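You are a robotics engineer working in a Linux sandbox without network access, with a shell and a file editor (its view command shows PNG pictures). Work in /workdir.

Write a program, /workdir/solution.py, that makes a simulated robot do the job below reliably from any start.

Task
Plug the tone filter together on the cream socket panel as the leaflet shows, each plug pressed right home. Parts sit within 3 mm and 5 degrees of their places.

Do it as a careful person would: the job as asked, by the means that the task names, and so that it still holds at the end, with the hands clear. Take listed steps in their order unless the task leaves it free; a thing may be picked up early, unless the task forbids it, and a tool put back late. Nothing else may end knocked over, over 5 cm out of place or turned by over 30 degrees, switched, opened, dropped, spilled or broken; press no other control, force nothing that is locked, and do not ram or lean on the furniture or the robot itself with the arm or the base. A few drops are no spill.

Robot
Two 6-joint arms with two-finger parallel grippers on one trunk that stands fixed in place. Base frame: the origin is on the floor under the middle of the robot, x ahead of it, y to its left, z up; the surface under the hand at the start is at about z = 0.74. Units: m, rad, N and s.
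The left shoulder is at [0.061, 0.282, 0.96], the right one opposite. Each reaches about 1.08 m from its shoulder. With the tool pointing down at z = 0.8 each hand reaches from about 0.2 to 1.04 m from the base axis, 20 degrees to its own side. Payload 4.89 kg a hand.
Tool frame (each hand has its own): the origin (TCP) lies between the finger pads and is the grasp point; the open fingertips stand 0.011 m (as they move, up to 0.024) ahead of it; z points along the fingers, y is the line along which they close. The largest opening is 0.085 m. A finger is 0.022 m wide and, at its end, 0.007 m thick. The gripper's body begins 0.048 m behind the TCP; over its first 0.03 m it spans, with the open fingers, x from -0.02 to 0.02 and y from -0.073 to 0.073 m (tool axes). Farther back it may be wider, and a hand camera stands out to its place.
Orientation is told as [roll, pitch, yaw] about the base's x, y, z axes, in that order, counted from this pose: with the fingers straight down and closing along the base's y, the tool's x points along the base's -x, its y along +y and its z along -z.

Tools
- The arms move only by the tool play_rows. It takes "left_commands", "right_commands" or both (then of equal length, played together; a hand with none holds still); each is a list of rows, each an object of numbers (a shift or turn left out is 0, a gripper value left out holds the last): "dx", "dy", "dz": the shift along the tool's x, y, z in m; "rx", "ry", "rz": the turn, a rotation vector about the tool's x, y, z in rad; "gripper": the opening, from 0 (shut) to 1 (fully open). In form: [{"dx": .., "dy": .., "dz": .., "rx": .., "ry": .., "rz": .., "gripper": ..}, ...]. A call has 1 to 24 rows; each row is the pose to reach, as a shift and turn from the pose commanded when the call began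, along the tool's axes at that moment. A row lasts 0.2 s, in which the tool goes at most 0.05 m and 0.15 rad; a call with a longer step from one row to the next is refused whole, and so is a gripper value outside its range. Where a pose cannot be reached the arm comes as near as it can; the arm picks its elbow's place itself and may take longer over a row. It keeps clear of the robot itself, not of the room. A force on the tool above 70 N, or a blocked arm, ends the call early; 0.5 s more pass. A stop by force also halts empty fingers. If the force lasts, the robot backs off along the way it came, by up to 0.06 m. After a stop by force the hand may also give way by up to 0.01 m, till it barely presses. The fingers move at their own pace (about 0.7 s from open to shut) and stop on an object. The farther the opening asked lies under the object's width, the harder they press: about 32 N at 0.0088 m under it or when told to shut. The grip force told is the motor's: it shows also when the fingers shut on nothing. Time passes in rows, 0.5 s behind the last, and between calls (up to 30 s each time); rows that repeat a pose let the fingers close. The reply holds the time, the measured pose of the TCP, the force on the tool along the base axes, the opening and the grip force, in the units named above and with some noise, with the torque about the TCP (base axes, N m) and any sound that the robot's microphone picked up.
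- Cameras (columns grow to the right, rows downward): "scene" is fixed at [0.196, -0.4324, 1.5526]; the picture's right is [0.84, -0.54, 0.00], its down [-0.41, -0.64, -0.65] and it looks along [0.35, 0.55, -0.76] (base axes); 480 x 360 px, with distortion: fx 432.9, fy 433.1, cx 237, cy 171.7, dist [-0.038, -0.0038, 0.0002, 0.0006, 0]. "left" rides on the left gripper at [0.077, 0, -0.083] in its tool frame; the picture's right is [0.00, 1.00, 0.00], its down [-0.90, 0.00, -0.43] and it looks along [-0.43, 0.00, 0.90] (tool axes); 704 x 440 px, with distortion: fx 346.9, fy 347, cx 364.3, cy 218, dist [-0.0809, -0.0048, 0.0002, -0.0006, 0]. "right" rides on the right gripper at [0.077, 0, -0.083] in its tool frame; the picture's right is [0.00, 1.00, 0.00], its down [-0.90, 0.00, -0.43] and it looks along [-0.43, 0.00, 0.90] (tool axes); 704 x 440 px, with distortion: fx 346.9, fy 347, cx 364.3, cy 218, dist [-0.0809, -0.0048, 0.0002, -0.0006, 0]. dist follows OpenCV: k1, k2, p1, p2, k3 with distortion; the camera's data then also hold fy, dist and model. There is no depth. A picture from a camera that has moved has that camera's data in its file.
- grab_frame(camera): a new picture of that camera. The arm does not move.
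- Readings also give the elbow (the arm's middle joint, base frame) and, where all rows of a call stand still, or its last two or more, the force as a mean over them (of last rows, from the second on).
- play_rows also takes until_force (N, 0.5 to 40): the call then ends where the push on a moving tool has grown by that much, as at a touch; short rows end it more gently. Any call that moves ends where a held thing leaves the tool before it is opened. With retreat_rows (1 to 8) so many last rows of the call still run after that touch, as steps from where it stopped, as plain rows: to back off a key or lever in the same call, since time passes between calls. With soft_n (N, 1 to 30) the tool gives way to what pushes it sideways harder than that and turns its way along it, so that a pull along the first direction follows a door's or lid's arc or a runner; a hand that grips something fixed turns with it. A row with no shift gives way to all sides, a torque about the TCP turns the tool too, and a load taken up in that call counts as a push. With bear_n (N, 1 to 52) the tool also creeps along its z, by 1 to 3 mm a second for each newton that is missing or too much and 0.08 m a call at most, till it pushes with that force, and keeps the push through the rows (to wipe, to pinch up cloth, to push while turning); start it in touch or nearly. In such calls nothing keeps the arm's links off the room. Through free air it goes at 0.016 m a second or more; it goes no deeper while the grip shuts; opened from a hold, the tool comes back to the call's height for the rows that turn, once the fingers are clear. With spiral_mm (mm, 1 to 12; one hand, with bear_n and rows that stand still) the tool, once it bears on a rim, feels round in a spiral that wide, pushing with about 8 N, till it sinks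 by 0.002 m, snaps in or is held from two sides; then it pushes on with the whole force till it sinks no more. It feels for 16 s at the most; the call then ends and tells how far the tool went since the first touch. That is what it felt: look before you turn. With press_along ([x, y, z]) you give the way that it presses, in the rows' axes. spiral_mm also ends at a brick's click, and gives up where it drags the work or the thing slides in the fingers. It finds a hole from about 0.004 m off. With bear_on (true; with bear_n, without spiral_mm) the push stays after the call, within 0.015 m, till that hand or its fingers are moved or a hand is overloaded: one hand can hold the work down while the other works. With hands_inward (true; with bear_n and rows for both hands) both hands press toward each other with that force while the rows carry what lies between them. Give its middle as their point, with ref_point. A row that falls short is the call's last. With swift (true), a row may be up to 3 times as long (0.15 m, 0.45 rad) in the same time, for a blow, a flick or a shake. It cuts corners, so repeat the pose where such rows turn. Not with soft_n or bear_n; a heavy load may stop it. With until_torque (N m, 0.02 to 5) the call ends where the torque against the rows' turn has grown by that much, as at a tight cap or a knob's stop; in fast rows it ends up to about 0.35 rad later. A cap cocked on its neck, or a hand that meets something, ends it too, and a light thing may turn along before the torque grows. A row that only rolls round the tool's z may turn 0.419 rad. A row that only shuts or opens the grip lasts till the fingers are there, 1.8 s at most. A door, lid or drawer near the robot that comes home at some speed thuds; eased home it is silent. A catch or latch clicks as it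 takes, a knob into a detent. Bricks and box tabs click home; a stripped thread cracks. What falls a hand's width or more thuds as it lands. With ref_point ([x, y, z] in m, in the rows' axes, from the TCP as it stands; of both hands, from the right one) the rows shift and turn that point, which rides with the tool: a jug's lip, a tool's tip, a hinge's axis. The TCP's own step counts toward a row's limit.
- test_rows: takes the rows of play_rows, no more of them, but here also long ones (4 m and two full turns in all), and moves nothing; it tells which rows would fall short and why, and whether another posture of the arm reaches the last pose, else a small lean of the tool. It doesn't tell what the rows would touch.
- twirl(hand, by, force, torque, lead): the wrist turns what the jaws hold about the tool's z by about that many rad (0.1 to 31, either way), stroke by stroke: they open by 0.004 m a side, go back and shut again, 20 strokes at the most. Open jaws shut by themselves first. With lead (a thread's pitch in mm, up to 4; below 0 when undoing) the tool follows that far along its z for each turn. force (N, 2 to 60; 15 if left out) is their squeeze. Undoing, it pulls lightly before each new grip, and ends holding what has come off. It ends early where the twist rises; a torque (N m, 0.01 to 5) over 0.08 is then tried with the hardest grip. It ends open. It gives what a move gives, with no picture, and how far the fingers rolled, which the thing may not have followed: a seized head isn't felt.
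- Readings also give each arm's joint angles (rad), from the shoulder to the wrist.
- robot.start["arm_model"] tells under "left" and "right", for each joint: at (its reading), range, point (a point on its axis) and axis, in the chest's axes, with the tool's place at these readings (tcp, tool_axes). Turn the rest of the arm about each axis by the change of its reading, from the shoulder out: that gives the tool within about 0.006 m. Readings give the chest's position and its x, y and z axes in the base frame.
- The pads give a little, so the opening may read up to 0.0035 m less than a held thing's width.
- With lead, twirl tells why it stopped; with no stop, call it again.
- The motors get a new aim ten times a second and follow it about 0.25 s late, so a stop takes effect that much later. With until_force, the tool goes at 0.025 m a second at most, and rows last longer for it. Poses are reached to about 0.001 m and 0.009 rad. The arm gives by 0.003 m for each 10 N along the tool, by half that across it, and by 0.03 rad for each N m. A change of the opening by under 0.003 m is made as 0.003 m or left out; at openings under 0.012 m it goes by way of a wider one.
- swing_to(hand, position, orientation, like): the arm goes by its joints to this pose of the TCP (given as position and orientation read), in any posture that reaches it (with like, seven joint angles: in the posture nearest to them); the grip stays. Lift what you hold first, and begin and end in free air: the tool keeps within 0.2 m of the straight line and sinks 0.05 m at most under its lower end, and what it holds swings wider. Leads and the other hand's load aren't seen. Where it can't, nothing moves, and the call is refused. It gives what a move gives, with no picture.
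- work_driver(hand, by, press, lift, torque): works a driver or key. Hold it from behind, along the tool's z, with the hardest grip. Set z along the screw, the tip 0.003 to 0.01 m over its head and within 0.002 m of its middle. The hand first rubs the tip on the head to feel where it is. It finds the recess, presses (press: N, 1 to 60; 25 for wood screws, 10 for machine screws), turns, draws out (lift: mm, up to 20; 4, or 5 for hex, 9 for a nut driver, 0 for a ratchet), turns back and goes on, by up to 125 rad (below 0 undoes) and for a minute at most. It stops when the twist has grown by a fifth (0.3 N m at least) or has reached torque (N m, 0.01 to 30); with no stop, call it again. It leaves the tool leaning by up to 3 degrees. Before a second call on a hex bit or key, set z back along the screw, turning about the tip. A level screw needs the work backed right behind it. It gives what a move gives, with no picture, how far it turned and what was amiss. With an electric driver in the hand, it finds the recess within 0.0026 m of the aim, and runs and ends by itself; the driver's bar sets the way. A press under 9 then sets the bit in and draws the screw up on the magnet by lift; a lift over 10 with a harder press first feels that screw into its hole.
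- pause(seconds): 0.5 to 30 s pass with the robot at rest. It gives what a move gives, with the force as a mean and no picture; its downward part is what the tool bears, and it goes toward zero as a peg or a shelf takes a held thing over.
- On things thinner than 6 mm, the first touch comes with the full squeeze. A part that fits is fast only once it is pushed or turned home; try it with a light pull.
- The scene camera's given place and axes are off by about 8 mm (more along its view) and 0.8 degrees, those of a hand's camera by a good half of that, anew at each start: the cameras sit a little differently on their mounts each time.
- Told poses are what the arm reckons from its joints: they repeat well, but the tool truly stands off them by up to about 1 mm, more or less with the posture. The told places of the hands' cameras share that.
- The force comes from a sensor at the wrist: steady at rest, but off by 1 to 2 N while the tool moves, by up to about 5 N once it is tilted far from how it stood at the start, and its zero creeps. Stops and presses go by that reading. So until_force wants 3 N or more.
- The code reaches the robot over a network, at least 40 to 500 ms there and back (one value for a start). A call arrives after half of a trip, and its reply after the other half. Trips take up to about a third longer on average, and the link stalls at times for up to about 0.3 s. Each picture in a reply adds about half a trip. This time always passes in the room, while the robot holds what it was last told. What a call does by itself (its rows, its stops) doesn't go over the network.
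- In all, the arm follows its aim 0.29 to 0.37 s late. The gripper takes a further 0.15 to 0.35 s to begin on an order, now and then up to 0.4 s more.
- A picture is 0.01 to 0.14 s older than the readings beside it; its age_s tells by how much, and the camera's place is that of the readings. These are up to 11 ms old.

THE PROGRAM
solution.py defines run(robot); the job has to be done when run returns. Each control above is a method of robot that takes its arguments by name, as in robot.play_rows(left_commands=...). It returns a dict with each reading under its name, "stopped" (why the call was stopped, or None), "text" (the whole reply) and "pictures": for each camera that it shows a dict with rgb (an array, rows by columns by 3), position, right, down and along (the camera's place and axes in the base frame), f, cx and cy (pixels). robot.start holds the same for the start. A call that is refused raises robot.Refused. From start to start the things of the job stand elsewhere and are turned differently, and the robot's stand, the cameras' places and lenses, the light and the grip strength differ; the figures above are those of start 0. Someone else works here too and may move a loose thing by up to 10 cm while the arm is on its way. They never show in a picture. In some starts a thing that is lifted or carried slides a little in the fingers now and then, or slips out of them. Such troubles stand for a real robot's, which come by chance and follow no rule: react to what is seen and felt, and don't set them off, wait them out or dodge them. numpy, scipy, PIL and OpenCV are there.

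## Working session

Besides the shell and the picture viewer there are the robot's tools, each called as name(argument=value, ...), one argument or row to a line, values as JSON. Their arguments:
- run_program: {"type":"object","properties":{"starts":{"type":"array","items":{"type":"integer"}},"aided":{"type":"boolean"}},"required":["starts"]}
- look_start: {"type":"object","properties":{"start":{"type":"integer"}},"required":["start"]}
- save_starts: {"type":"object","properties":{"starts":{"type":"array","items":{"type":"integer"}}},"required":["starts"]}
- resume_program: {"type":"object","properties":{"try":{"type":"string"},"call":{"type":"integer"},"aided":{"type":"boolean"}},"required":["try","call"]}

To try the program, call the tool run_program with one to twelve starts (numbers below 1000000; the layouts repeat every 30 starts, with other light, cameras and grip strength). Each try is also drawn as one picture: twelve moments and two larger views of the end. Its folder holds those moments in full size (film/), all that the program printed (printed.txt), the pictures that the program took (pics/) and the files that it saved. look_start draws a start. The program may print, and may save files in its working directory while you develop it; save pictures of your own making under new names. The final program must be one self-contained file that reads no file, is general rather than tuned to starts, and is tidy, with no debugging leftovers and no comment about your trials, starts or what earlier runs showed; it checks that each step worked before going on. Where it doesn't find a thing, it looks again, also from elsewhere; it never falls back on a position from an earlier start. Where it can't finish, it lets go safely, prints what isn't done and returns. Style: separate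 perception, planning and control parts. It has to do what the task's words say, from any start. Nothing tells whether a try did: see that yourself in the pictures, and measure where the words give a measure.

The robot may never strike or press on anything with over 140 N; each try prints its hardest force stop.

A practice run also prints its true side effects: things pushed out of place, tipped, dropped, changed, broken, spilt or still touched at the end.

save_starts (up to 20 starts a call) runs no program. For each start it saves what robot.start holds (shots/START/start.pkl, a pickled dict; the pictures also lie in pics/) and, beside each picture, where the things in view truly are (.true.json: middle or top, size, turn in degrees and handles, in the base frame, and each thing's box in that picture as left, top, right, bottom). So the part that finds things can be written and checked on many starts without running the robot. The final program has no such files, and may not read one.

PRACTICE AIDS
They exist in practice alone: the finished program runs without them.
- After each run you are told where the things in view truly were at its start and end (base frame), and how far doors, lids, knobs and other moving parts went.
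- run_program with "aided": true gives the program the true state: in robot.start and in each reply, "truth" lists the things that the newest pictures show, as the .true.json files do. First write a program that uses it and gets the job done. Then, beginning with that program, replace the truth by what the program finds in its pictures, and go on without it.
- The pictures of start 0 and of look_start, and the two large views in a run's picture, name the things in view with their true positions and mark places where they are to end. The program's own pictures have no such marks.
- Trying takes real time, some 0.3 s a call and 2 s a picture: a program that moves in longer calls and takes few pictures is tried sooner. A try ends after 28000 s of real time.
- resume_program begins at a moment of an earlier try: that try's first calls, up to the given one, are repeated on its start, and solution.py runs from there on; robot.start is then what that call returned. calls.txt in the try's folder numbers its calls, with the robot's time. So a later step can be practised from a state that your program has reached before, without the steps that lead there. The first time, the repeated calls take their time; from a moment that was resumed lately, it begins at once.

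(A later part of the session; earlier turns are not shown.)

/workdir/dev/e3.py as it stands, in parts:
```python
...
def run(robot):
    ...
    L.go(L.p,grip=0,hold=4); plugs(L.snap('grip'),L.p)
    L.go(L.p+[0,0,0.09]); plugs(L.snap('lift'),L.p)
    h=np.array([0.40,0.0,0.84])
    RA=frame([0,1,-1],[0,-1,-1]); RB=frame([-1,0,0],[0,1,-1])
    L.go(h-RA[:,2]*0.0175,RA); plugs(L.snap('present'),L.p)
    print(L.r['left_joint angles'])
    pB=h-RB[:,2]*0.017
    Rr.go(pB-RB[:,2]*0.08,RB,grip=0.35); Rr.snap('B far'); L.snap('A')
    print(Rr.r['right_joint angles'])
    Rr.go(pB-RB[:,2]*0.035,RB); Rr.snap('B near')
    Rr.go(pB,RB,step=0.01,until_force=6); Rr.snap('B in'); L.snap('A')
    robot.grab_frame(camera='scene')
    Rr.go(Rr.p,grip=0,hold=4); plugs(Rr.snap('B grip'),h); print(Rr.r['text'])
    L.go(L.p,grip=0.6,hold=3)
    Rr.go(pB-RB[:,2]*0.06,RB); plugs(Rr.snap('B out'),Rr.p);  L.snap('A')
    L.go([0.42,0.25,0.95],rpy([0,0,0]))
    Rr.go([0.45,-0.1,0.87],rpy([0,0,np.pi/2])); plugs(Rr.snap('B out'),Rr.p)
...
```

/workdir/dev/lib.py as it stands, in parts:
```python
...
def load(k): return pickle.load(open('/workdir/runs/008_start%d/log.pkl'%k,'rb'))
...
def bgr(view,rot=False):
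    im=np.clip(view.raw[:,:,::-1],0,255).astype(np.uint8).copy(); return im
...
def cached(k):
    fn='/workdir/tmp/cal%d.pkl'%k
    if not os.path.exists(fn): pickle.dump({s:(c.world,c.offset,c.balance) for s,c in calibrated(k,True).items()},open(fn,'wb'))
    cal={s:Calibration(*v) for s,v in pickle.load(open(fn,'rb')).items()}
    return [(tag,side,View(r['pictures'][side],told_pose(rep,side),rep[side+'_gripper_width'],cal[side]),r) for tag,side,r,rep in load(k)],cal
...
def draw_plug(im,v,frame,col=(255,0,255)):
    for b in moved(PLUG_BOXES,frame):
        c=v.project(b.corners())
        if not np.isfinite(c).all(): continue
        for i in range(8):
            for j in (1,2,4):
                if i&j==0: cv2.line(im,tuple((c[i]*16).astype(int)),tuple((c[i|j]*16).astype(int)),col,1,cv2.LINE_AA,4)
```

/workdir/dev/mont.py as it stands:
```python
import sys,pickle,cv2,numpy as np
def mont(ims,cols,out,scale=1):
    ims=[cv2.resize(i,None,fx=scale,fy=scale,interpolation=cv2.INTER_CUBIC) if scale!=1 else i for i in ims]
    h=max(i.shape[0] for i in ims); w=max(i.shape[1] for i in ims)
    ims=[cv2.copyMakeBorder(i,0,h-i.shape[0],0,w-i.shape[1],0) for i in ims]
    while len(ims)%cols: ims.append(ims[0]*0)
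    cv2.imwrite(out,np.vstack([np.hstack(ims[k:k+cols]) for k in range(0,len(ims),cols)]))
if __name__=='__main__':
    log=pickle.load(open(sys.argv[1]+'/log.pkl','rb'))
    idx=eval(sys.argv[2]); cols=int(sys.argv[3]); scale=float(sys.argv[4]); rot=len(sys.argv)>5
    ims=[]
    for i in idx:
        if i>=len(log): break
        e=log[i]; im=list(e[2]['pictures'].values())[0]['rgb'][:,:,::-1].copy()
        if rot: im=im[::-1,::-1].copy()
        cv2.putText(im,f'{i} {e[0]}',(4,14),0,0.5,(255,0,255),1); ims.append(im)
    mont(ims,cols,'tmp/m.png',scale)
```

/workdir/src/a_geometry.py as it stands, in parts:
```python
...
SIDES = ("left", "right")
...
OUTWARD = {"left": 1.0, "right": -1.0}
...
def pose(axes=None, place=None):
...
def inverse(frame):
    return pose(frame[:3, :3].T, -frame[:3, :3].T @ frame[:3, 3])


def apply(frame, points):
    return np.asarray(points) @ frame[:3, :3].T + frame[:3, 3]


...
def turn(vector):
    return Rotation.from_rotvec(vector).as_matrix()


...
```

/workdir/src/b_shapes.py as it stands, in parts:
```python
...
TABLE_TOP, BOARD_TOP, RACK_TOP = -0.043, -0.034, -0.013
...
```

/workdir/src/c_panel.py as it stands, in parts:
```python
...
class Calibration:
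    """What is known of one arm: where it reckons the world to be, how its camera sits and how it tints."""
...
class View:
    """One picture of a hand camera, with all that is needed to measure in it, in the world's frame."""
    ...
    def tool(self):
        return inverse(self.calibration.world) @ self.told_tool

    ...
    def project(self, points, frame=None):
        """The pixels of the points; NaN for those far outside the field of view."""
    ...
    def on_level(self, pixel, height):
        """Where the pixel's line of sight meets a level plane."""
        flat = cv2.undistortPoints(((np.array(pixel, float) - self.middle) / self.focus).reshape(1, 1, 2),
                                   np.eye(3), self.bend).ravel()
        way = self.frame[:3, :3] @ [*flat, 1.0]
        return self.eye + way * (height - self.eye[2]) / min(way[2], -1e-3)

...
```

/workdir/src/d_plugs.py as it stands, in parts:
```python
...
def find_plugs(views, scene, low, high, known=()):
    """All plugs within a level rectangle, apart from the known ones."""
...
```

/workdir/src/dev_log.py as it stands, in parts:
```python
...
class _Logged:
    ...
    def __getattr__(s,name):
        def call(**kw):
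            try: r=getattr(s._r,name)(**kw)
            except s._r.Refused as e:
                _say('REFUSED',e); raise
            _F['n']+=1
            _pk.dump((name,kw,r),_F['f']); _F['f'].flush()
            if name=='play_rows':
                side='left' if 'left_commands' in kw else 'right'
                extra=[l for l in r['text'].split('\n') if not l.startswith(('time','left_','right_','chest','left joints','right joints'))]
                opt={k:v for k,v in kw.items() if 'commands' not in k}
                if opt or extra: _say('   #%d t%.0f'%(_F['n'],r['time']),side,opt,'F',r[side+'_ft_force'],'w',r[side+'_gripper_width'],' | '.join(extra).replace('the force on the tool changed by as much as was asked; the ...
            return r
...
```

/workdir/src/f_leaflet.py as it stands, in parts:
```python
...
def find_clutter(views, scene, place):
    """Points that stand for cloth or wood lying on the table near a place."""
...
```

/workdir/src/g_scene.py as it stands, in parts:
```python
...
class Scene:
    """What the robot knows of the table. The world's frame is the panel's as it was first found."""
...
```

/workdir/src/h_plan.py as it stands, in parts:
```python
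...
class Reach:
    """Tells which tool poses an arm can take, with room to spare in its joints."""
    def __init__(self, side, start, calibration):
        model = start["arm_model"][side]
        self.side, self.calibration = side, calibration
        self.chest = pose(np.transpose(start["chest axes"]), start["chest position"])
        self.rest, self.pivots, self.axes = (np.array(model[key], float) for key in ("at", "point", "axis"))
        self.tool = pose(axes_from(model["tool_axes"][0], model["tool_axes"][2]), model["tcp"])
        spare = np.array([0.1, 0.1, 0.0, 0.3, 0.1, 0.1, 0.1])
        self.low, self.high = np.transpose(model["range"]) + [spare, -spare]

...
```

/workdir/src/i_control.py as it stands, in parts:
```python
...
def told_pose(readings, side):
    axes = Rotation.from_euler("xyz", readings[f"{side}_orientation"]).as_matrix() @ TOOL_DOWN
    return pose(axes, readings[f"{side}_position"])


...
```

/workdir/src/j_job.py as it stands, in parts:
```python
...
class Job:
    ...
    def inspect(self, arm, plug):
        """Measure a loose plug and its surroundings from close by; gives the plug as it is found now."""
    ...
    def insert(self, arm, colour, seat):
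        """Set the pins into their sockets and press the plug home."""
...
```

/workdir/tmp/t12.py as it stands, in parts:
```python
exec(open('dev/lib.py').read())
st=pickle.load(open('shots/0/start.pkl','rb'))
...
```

View /workdir/runs/009_start3/film.png

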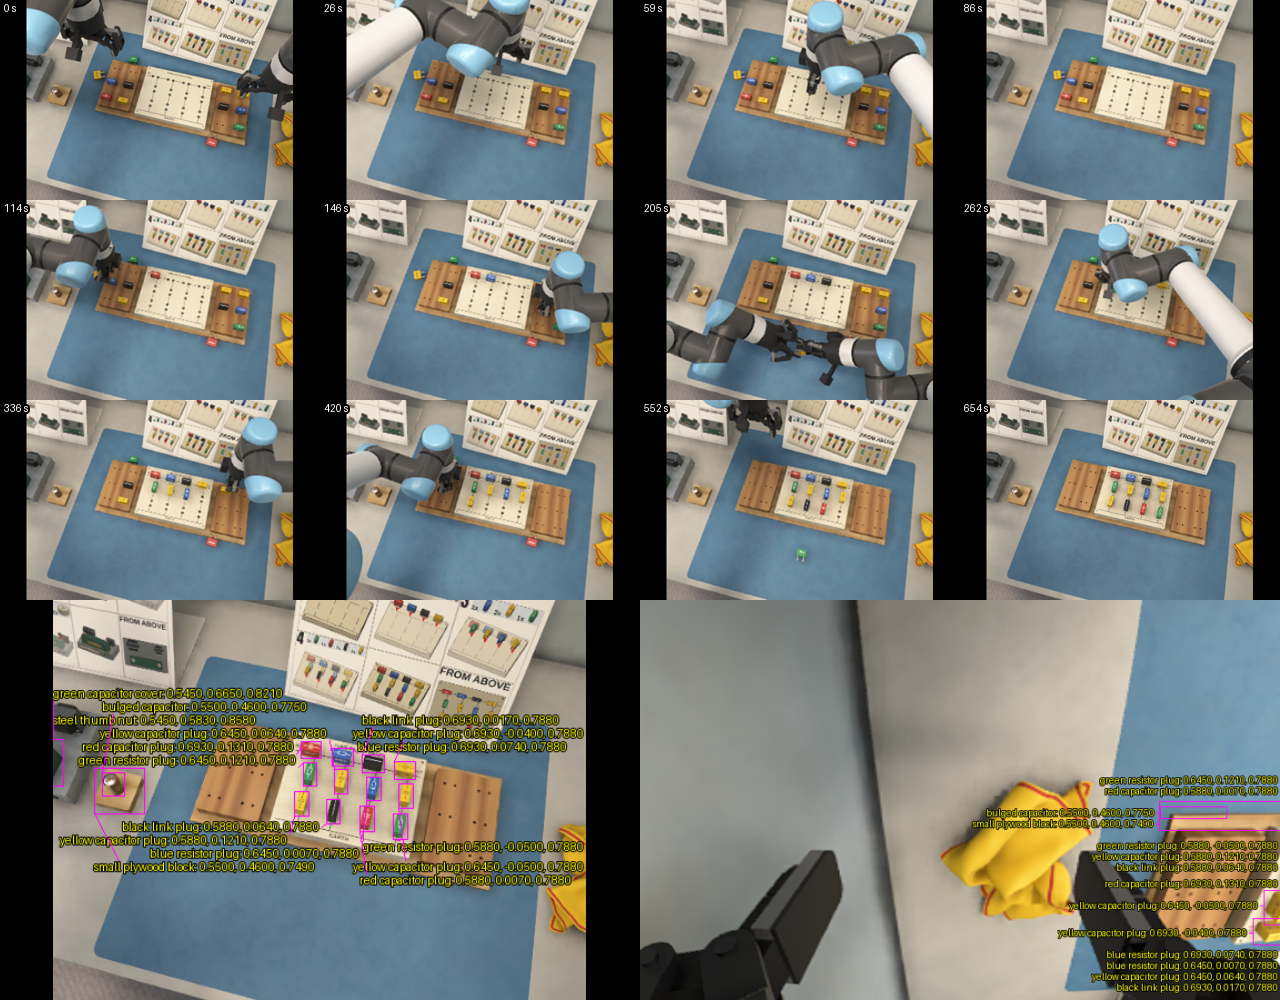

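```bash
cd /workdir; cat >> dev/lib.py <<'E'
def calls(run):
    out=[]
    with open('/workdir/runs/%s/calls.pkl'%run,'rb') as f:
        while True:
            try: out.append(pickle.load(f))
            except EOFError: return out
def replay(run):
    """(number, name, kwargs, readings so far, View or None), calibrations"""
    C=calls(run); cal={a[1]:Calibration(*a[2:]) for n,a,_ in C if n=='note' and a[0]=='cal'}
    rd={}; out=[]; n=-1
    for name,kw,r in C:
        if name=='note': continue
        n+=1; v=None
        if name=='grab_frame':
            s=kw['camera']; v=View(r['pictures'][s],told_pose(rd,s),rd[s+'_gripper_width'],cal.get(s)); v.side=s
        else: rd={**rd,**r}
        out.append((n,name,kw,rd,v))
    return out,cal
E
cat > tmp/t13.py <<'E'
exec(open('dev/lib.py').read())
L,cal=replay('009_start3')
last=None
for n,name,kw,rd,v in L:
    if name=='play_rows' and 'right_commands' in kw and (('leant' in rd['text']) or rd['right_elbow'][1]<-0.43): print(n,rd['right_position'],rd['right_elbow'],rd['right_joint angles'],'leant' in rd['text'])
print(L[0][3]['arm_model']['right'])
E
python3 tmp/t13.py; python3 - <<'E'
import sys; sys.path.insert(0,'/workdir/dev')
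from mont import mont
import inspect; print(inspect.getsource(mont))
E
```

```text
1 [0.4192, -0.4799, 0.9996] [-0.051, -0.345, 1.3629] [-0.543, -0.321, 0.0, 2.206, 1.887, 1.571, -0.541] True
43 [0.4204, -0.4802, 1.0002] [-0.0511, -0.3448, 1.3641] [-0.541, -0.319, 0.0, 2.206, 1.89, 1.571, -0.541] True
177 [0.4211, -0.4788, 1.0005] [-0.049, -0.347, 1.364] [-0.539, -0.312, 0.0, 2.201, 1.883, 1.569, -0.546] True
208 [0.5812, -0.0277, 0.8721] [0.2481, -0.3241, 1.329] [0.438, 0.518, 0.0, 1.634, 2.152, 1.569, 0.433] True
251 [0.4199, -0.4796, 1.0013] [-0.0499, -0.3461, 1.364] [-0.538, -0.318, 0.0, 2.199, 1.878, 1.574, -0.534] True
276 [0.4219, -0.4794, 1.0006] [-0.048, -0.348, 1.3651] [-0.536, -0.311, 0.0, 2.197, 1.881, 1.574, -0.545] True
289 [0.4384, -0.0106, 0.859] [0.2143, -0.3752, 1.3529] [0.241, 0.387, 0.0, 2.318, 2.96, 0.775, 0.353] True
312 [0.4206, -0.479, 0.9998] [-0.049, -0.346, 1.3641] [-0.541, -0.314, 0.0, 2.203, 1.883, 1.569, -0.546] True
{'at': [0.20508, 0.17506, 0.0, 1.64916, 1.82422, 1.57045, 0.2056], 'range': [[-2.96706, 2.96706], [-1.65806, 1.95477], [0.0, 0.0], [0.03491, 2.86234], [-1.15192, 4.76475], [-2.96706, 2.96706], [-3.05433, 3.05433]], 'point': [[0.06, -0.42, 0.0], [0.0319, -0.2849, 0.0], [0.0319, -0.2849, 0.0], [0.131, -0.3981, 0.4185], [0.5026, -0.3208, 0.3202], [0.4767, -0.1964, 0.3202], [0.5746, -0.176, 0.2202]], 'axis': [[0.0, 0.0, 1.0], [-0.2037, 0.979, 0.0], [0.0, 0.0, 0.0], [-0.2037, 0.979, 0.0], [0.2037, -0.979, 0.0], [-0.979, -0.2037, -0.0001], [0.0, 0.0003, -1.0]], 'slides': [False, False, False, False, False, False, False], 'tcp': [0.5746, -0.176, 0.0782], 'tool_axes': [[-1.0, 0.0005, 0.0], [0.0005, 1.0, 0.0003], [0.0, 0.0003, -1.0]]}
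def mont(ims,cols,out,scale=1):
    ims=[cv2.resize(i,None,fx=scale,fy=scale,interpolation=cv2.INTER_CUBIC) if scale!=1 else i for i in ims]
    h=max(i.shape[0] for i in ims); w=max(i.shape[1] for i in ims)
    ims=[cv2.copyMakeBorder(i,0,h-i.shape[0],0,w-i.shape[1],0) for i in ims]
    while len(ims)%cols: ims.append(ims[0]*0)
    cv2.imwrite(out,np.vstack([np.hstack(ims[k:k+cols]) for k in range(0,len(ims),cols)]))
```

```bash
cd /workdir; python3 - <<'E'
import cv2,numpy as np
ims=[cv2.imread('shots/%d/pics/000_%s.png'%(k,c)) for k in (3,9) for c in ('left','right')]
sc=[cv2.resize(cv2.imread('shots/%d/pics/000_scene.png'%k),(704,528)) for k in (3,9)]
cv2.imwrite('tmp/m.png',np.vstack([np.hstack(ims[:2]),np.hstack(ims[2:]),np.hstack(sc)]))
E
```

```text
(no output)
```

View /workdir/tmp/m.png

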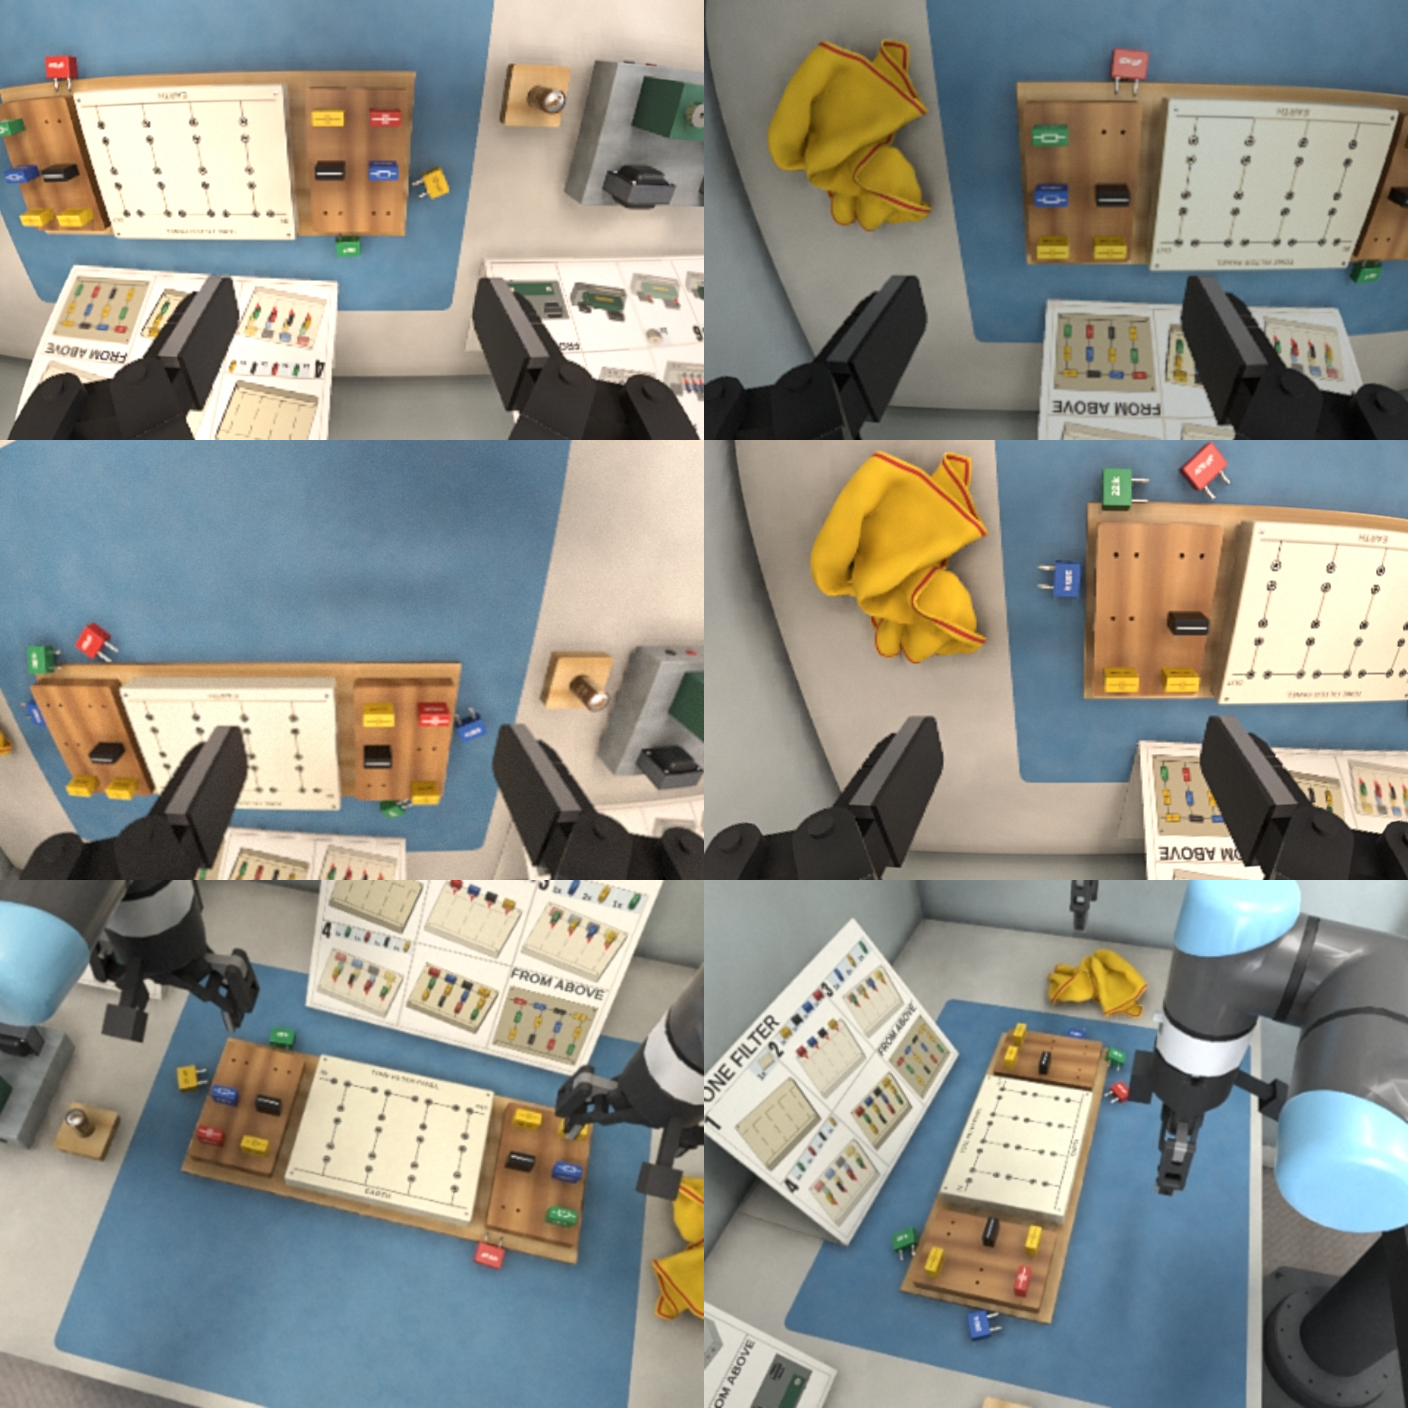

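```bash
cd /workdir; cat > tmp/t13.py <<'E'
exec(open('dev/lib.py').read())
L,cal=replay('009_start3')
st=L[0][3]
v=View(st['pictures']['right'],told_pose(st,'right'),0.085,cal['right'])
for px in [(2,150),(20,230),(55,300),(300,410),(120,400)]: print(px,v.on_level(px,TABLE_TOP))
R=Reach('right',st,cal['right'])
def piv(j):
    frame,p=pose(),[]
    for rot,pivot in zip(turn(R.axes*(j-R.rest)[:,None]),R.pivots):
        p.append(apply(frame,pivot)); frame=frame@pose(rot,pivot-rot@pivot)
    return apply(inverse(cal['right'].world)@R.chest,np.array(p))
print(piv(np.array(L[177][3]['right_joint angles'])))
ims=[]
import re
holds={int(m[0]):(eval(m[1]),eval(m[2])) for m in re.findall(r'#(\d+) hold \w+ (\[.*?\]) (\[.*?\])',open('runs/009_start3/trace.txt').read())}
for n in (50,146,165,184,201,249):
    v=L[n][4]; im=bgr(v)
    if n in holds: draw_plug(im,v,v.tool@pose(place=np.array(holds[n][0])/1000))
    ims.append(im[200:440,240:490])
mont(ims,3,'tmp/m.png',2)
E
python3 tmp/t13.py
```

```text
(2, 150) [-0.0482 -0.6691 -0.043 ]
(20, 230) [ 0.064  -0.6885 -0.043 ]
(55, 300) [ 0.182  -0.6809 -0.043 ]
(300, 410) [ 0.4063 -0.3263 -0.043 ]
(120, 400) [ 0.4041 -0.6519 -0.043 ]
[[-0.5764 -0.4637  0.1774]
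 [-0.5053 -0.3454  0.1774]
 [-0.5053 -0.3454  0.1774]
 [-0.6847 -0.3905  0.5818]
 [-0.3655 -0.5823  0.4592]
 [-0.3    -0.4733  0.4592]
 [-0.2147 -0.5244  0.3586]]
```

View /workdir/tmp/m.png

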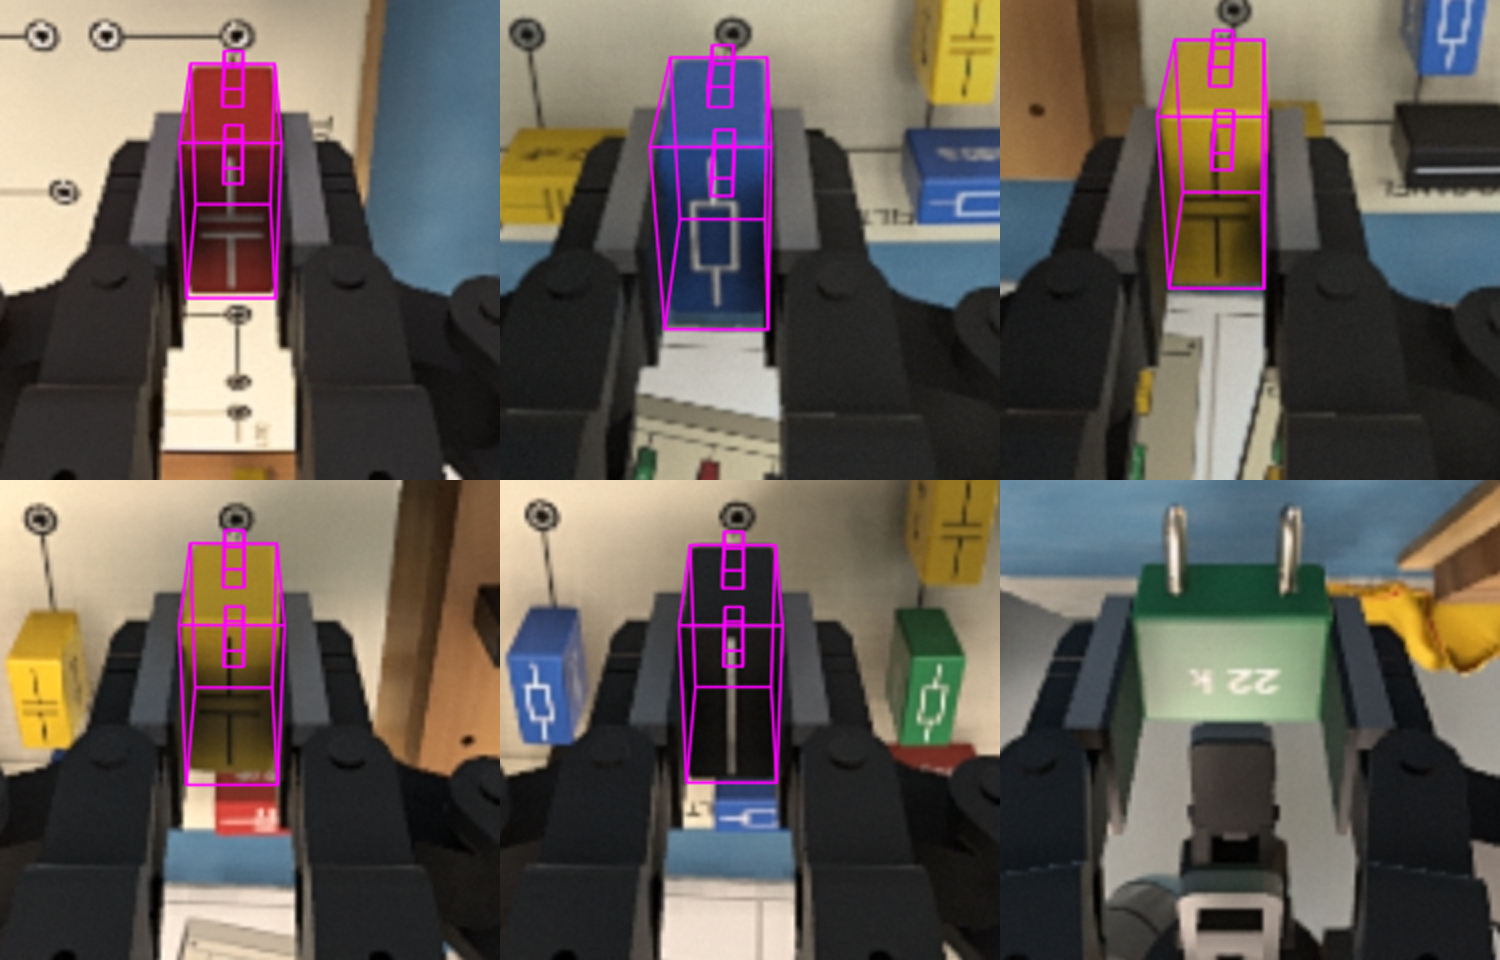

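```bash
cd /workdir; cat > tmp/t14.py <<'E'
exec(open('dev/lib.py').read())
ims=[]
for k,col,at in ((12,'blue',(-0.007,-0.288)),(14,'blue',None)):
    V,cal=cached(k); sc=Scene()
    for s in SIDES: sc.loose+=find_plugs([v for tag,sd,v,r in V if tag=='survey' and sd==s],sc,(-0.25,min(0,0.45*OUTWARD[s])),(0.25,max(0,0.45*OUTWARD[s])))
    for tg in sorted({tag for tag,*_ in V if tag.startswith('close')}):
        if col not in tg: continue
        vs=[v for tag,sd,v,r in V if tag==tg]; s=[sd for tag,sd,v,r in V if tag==tg][0]
        c=apply(inverse(cal[s].world),[float(x) for x in tg.split()[2:]]+[0.75])
        if c[1]>0 and k==12: continue
        P=find_plugs(vs,sc,c[:2]-0.06,c[:2]+0.06); print(k,tg,[(p.colour,p.place,p.frame[:3,0],p.frame[:3,2]) for p in P])
        sc.loose=P; cl=find_clutter(vs,sc,c)
        for v in vs[:3]:
            im=bgr(v)
            for p in P: draw_plug(im,v,p.frame)
            for q in v.project(cl[:len(cl)//3]): 
                if np.isfinite(q).all(): cv2.circle(im,tuple(q.astype(int)),1,(0,255,0),-1)
            u=v.project(c).astype(int); u=np.clip(u,[110,90],[594,350]); ims.append(im[u[1]-90:u[1]+90,u[0]-110:u[0]+110])
mont(ims,3,'tmp/m.png',2)
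E
python3 tmp/t14.py
```

```text
12 close blue 0.579 -0.342 [('yellow', array([ 0.0405, -0.2899, -0.0298]), array([0.5599, 0.7784, 0.2837]), array([-0.8183,  0.5732,  0.0422])), ('blue', array([-0.0142, -0.2895, -0.031 ]), array([-0.2607,  0.9625,  0.0748]), array([ 0.959 ,  0.2671, -0.0943]))]
14 close blue 0.600 -0.434 [('blue', array([-0.0414, -0.3824, -0.0349]), array([-0.4574,  0.8836, -0.1   ]), array([0.8681, 0.4681, 0.1652]))]
14 close blue 0.611 0.239 [('blue', array([-0.0165,  0.3002, -0.0347]), array([-0.6789,  0.7336, -0.0301]), array([-0.7178, -0.6718, -0.1827]))]
```

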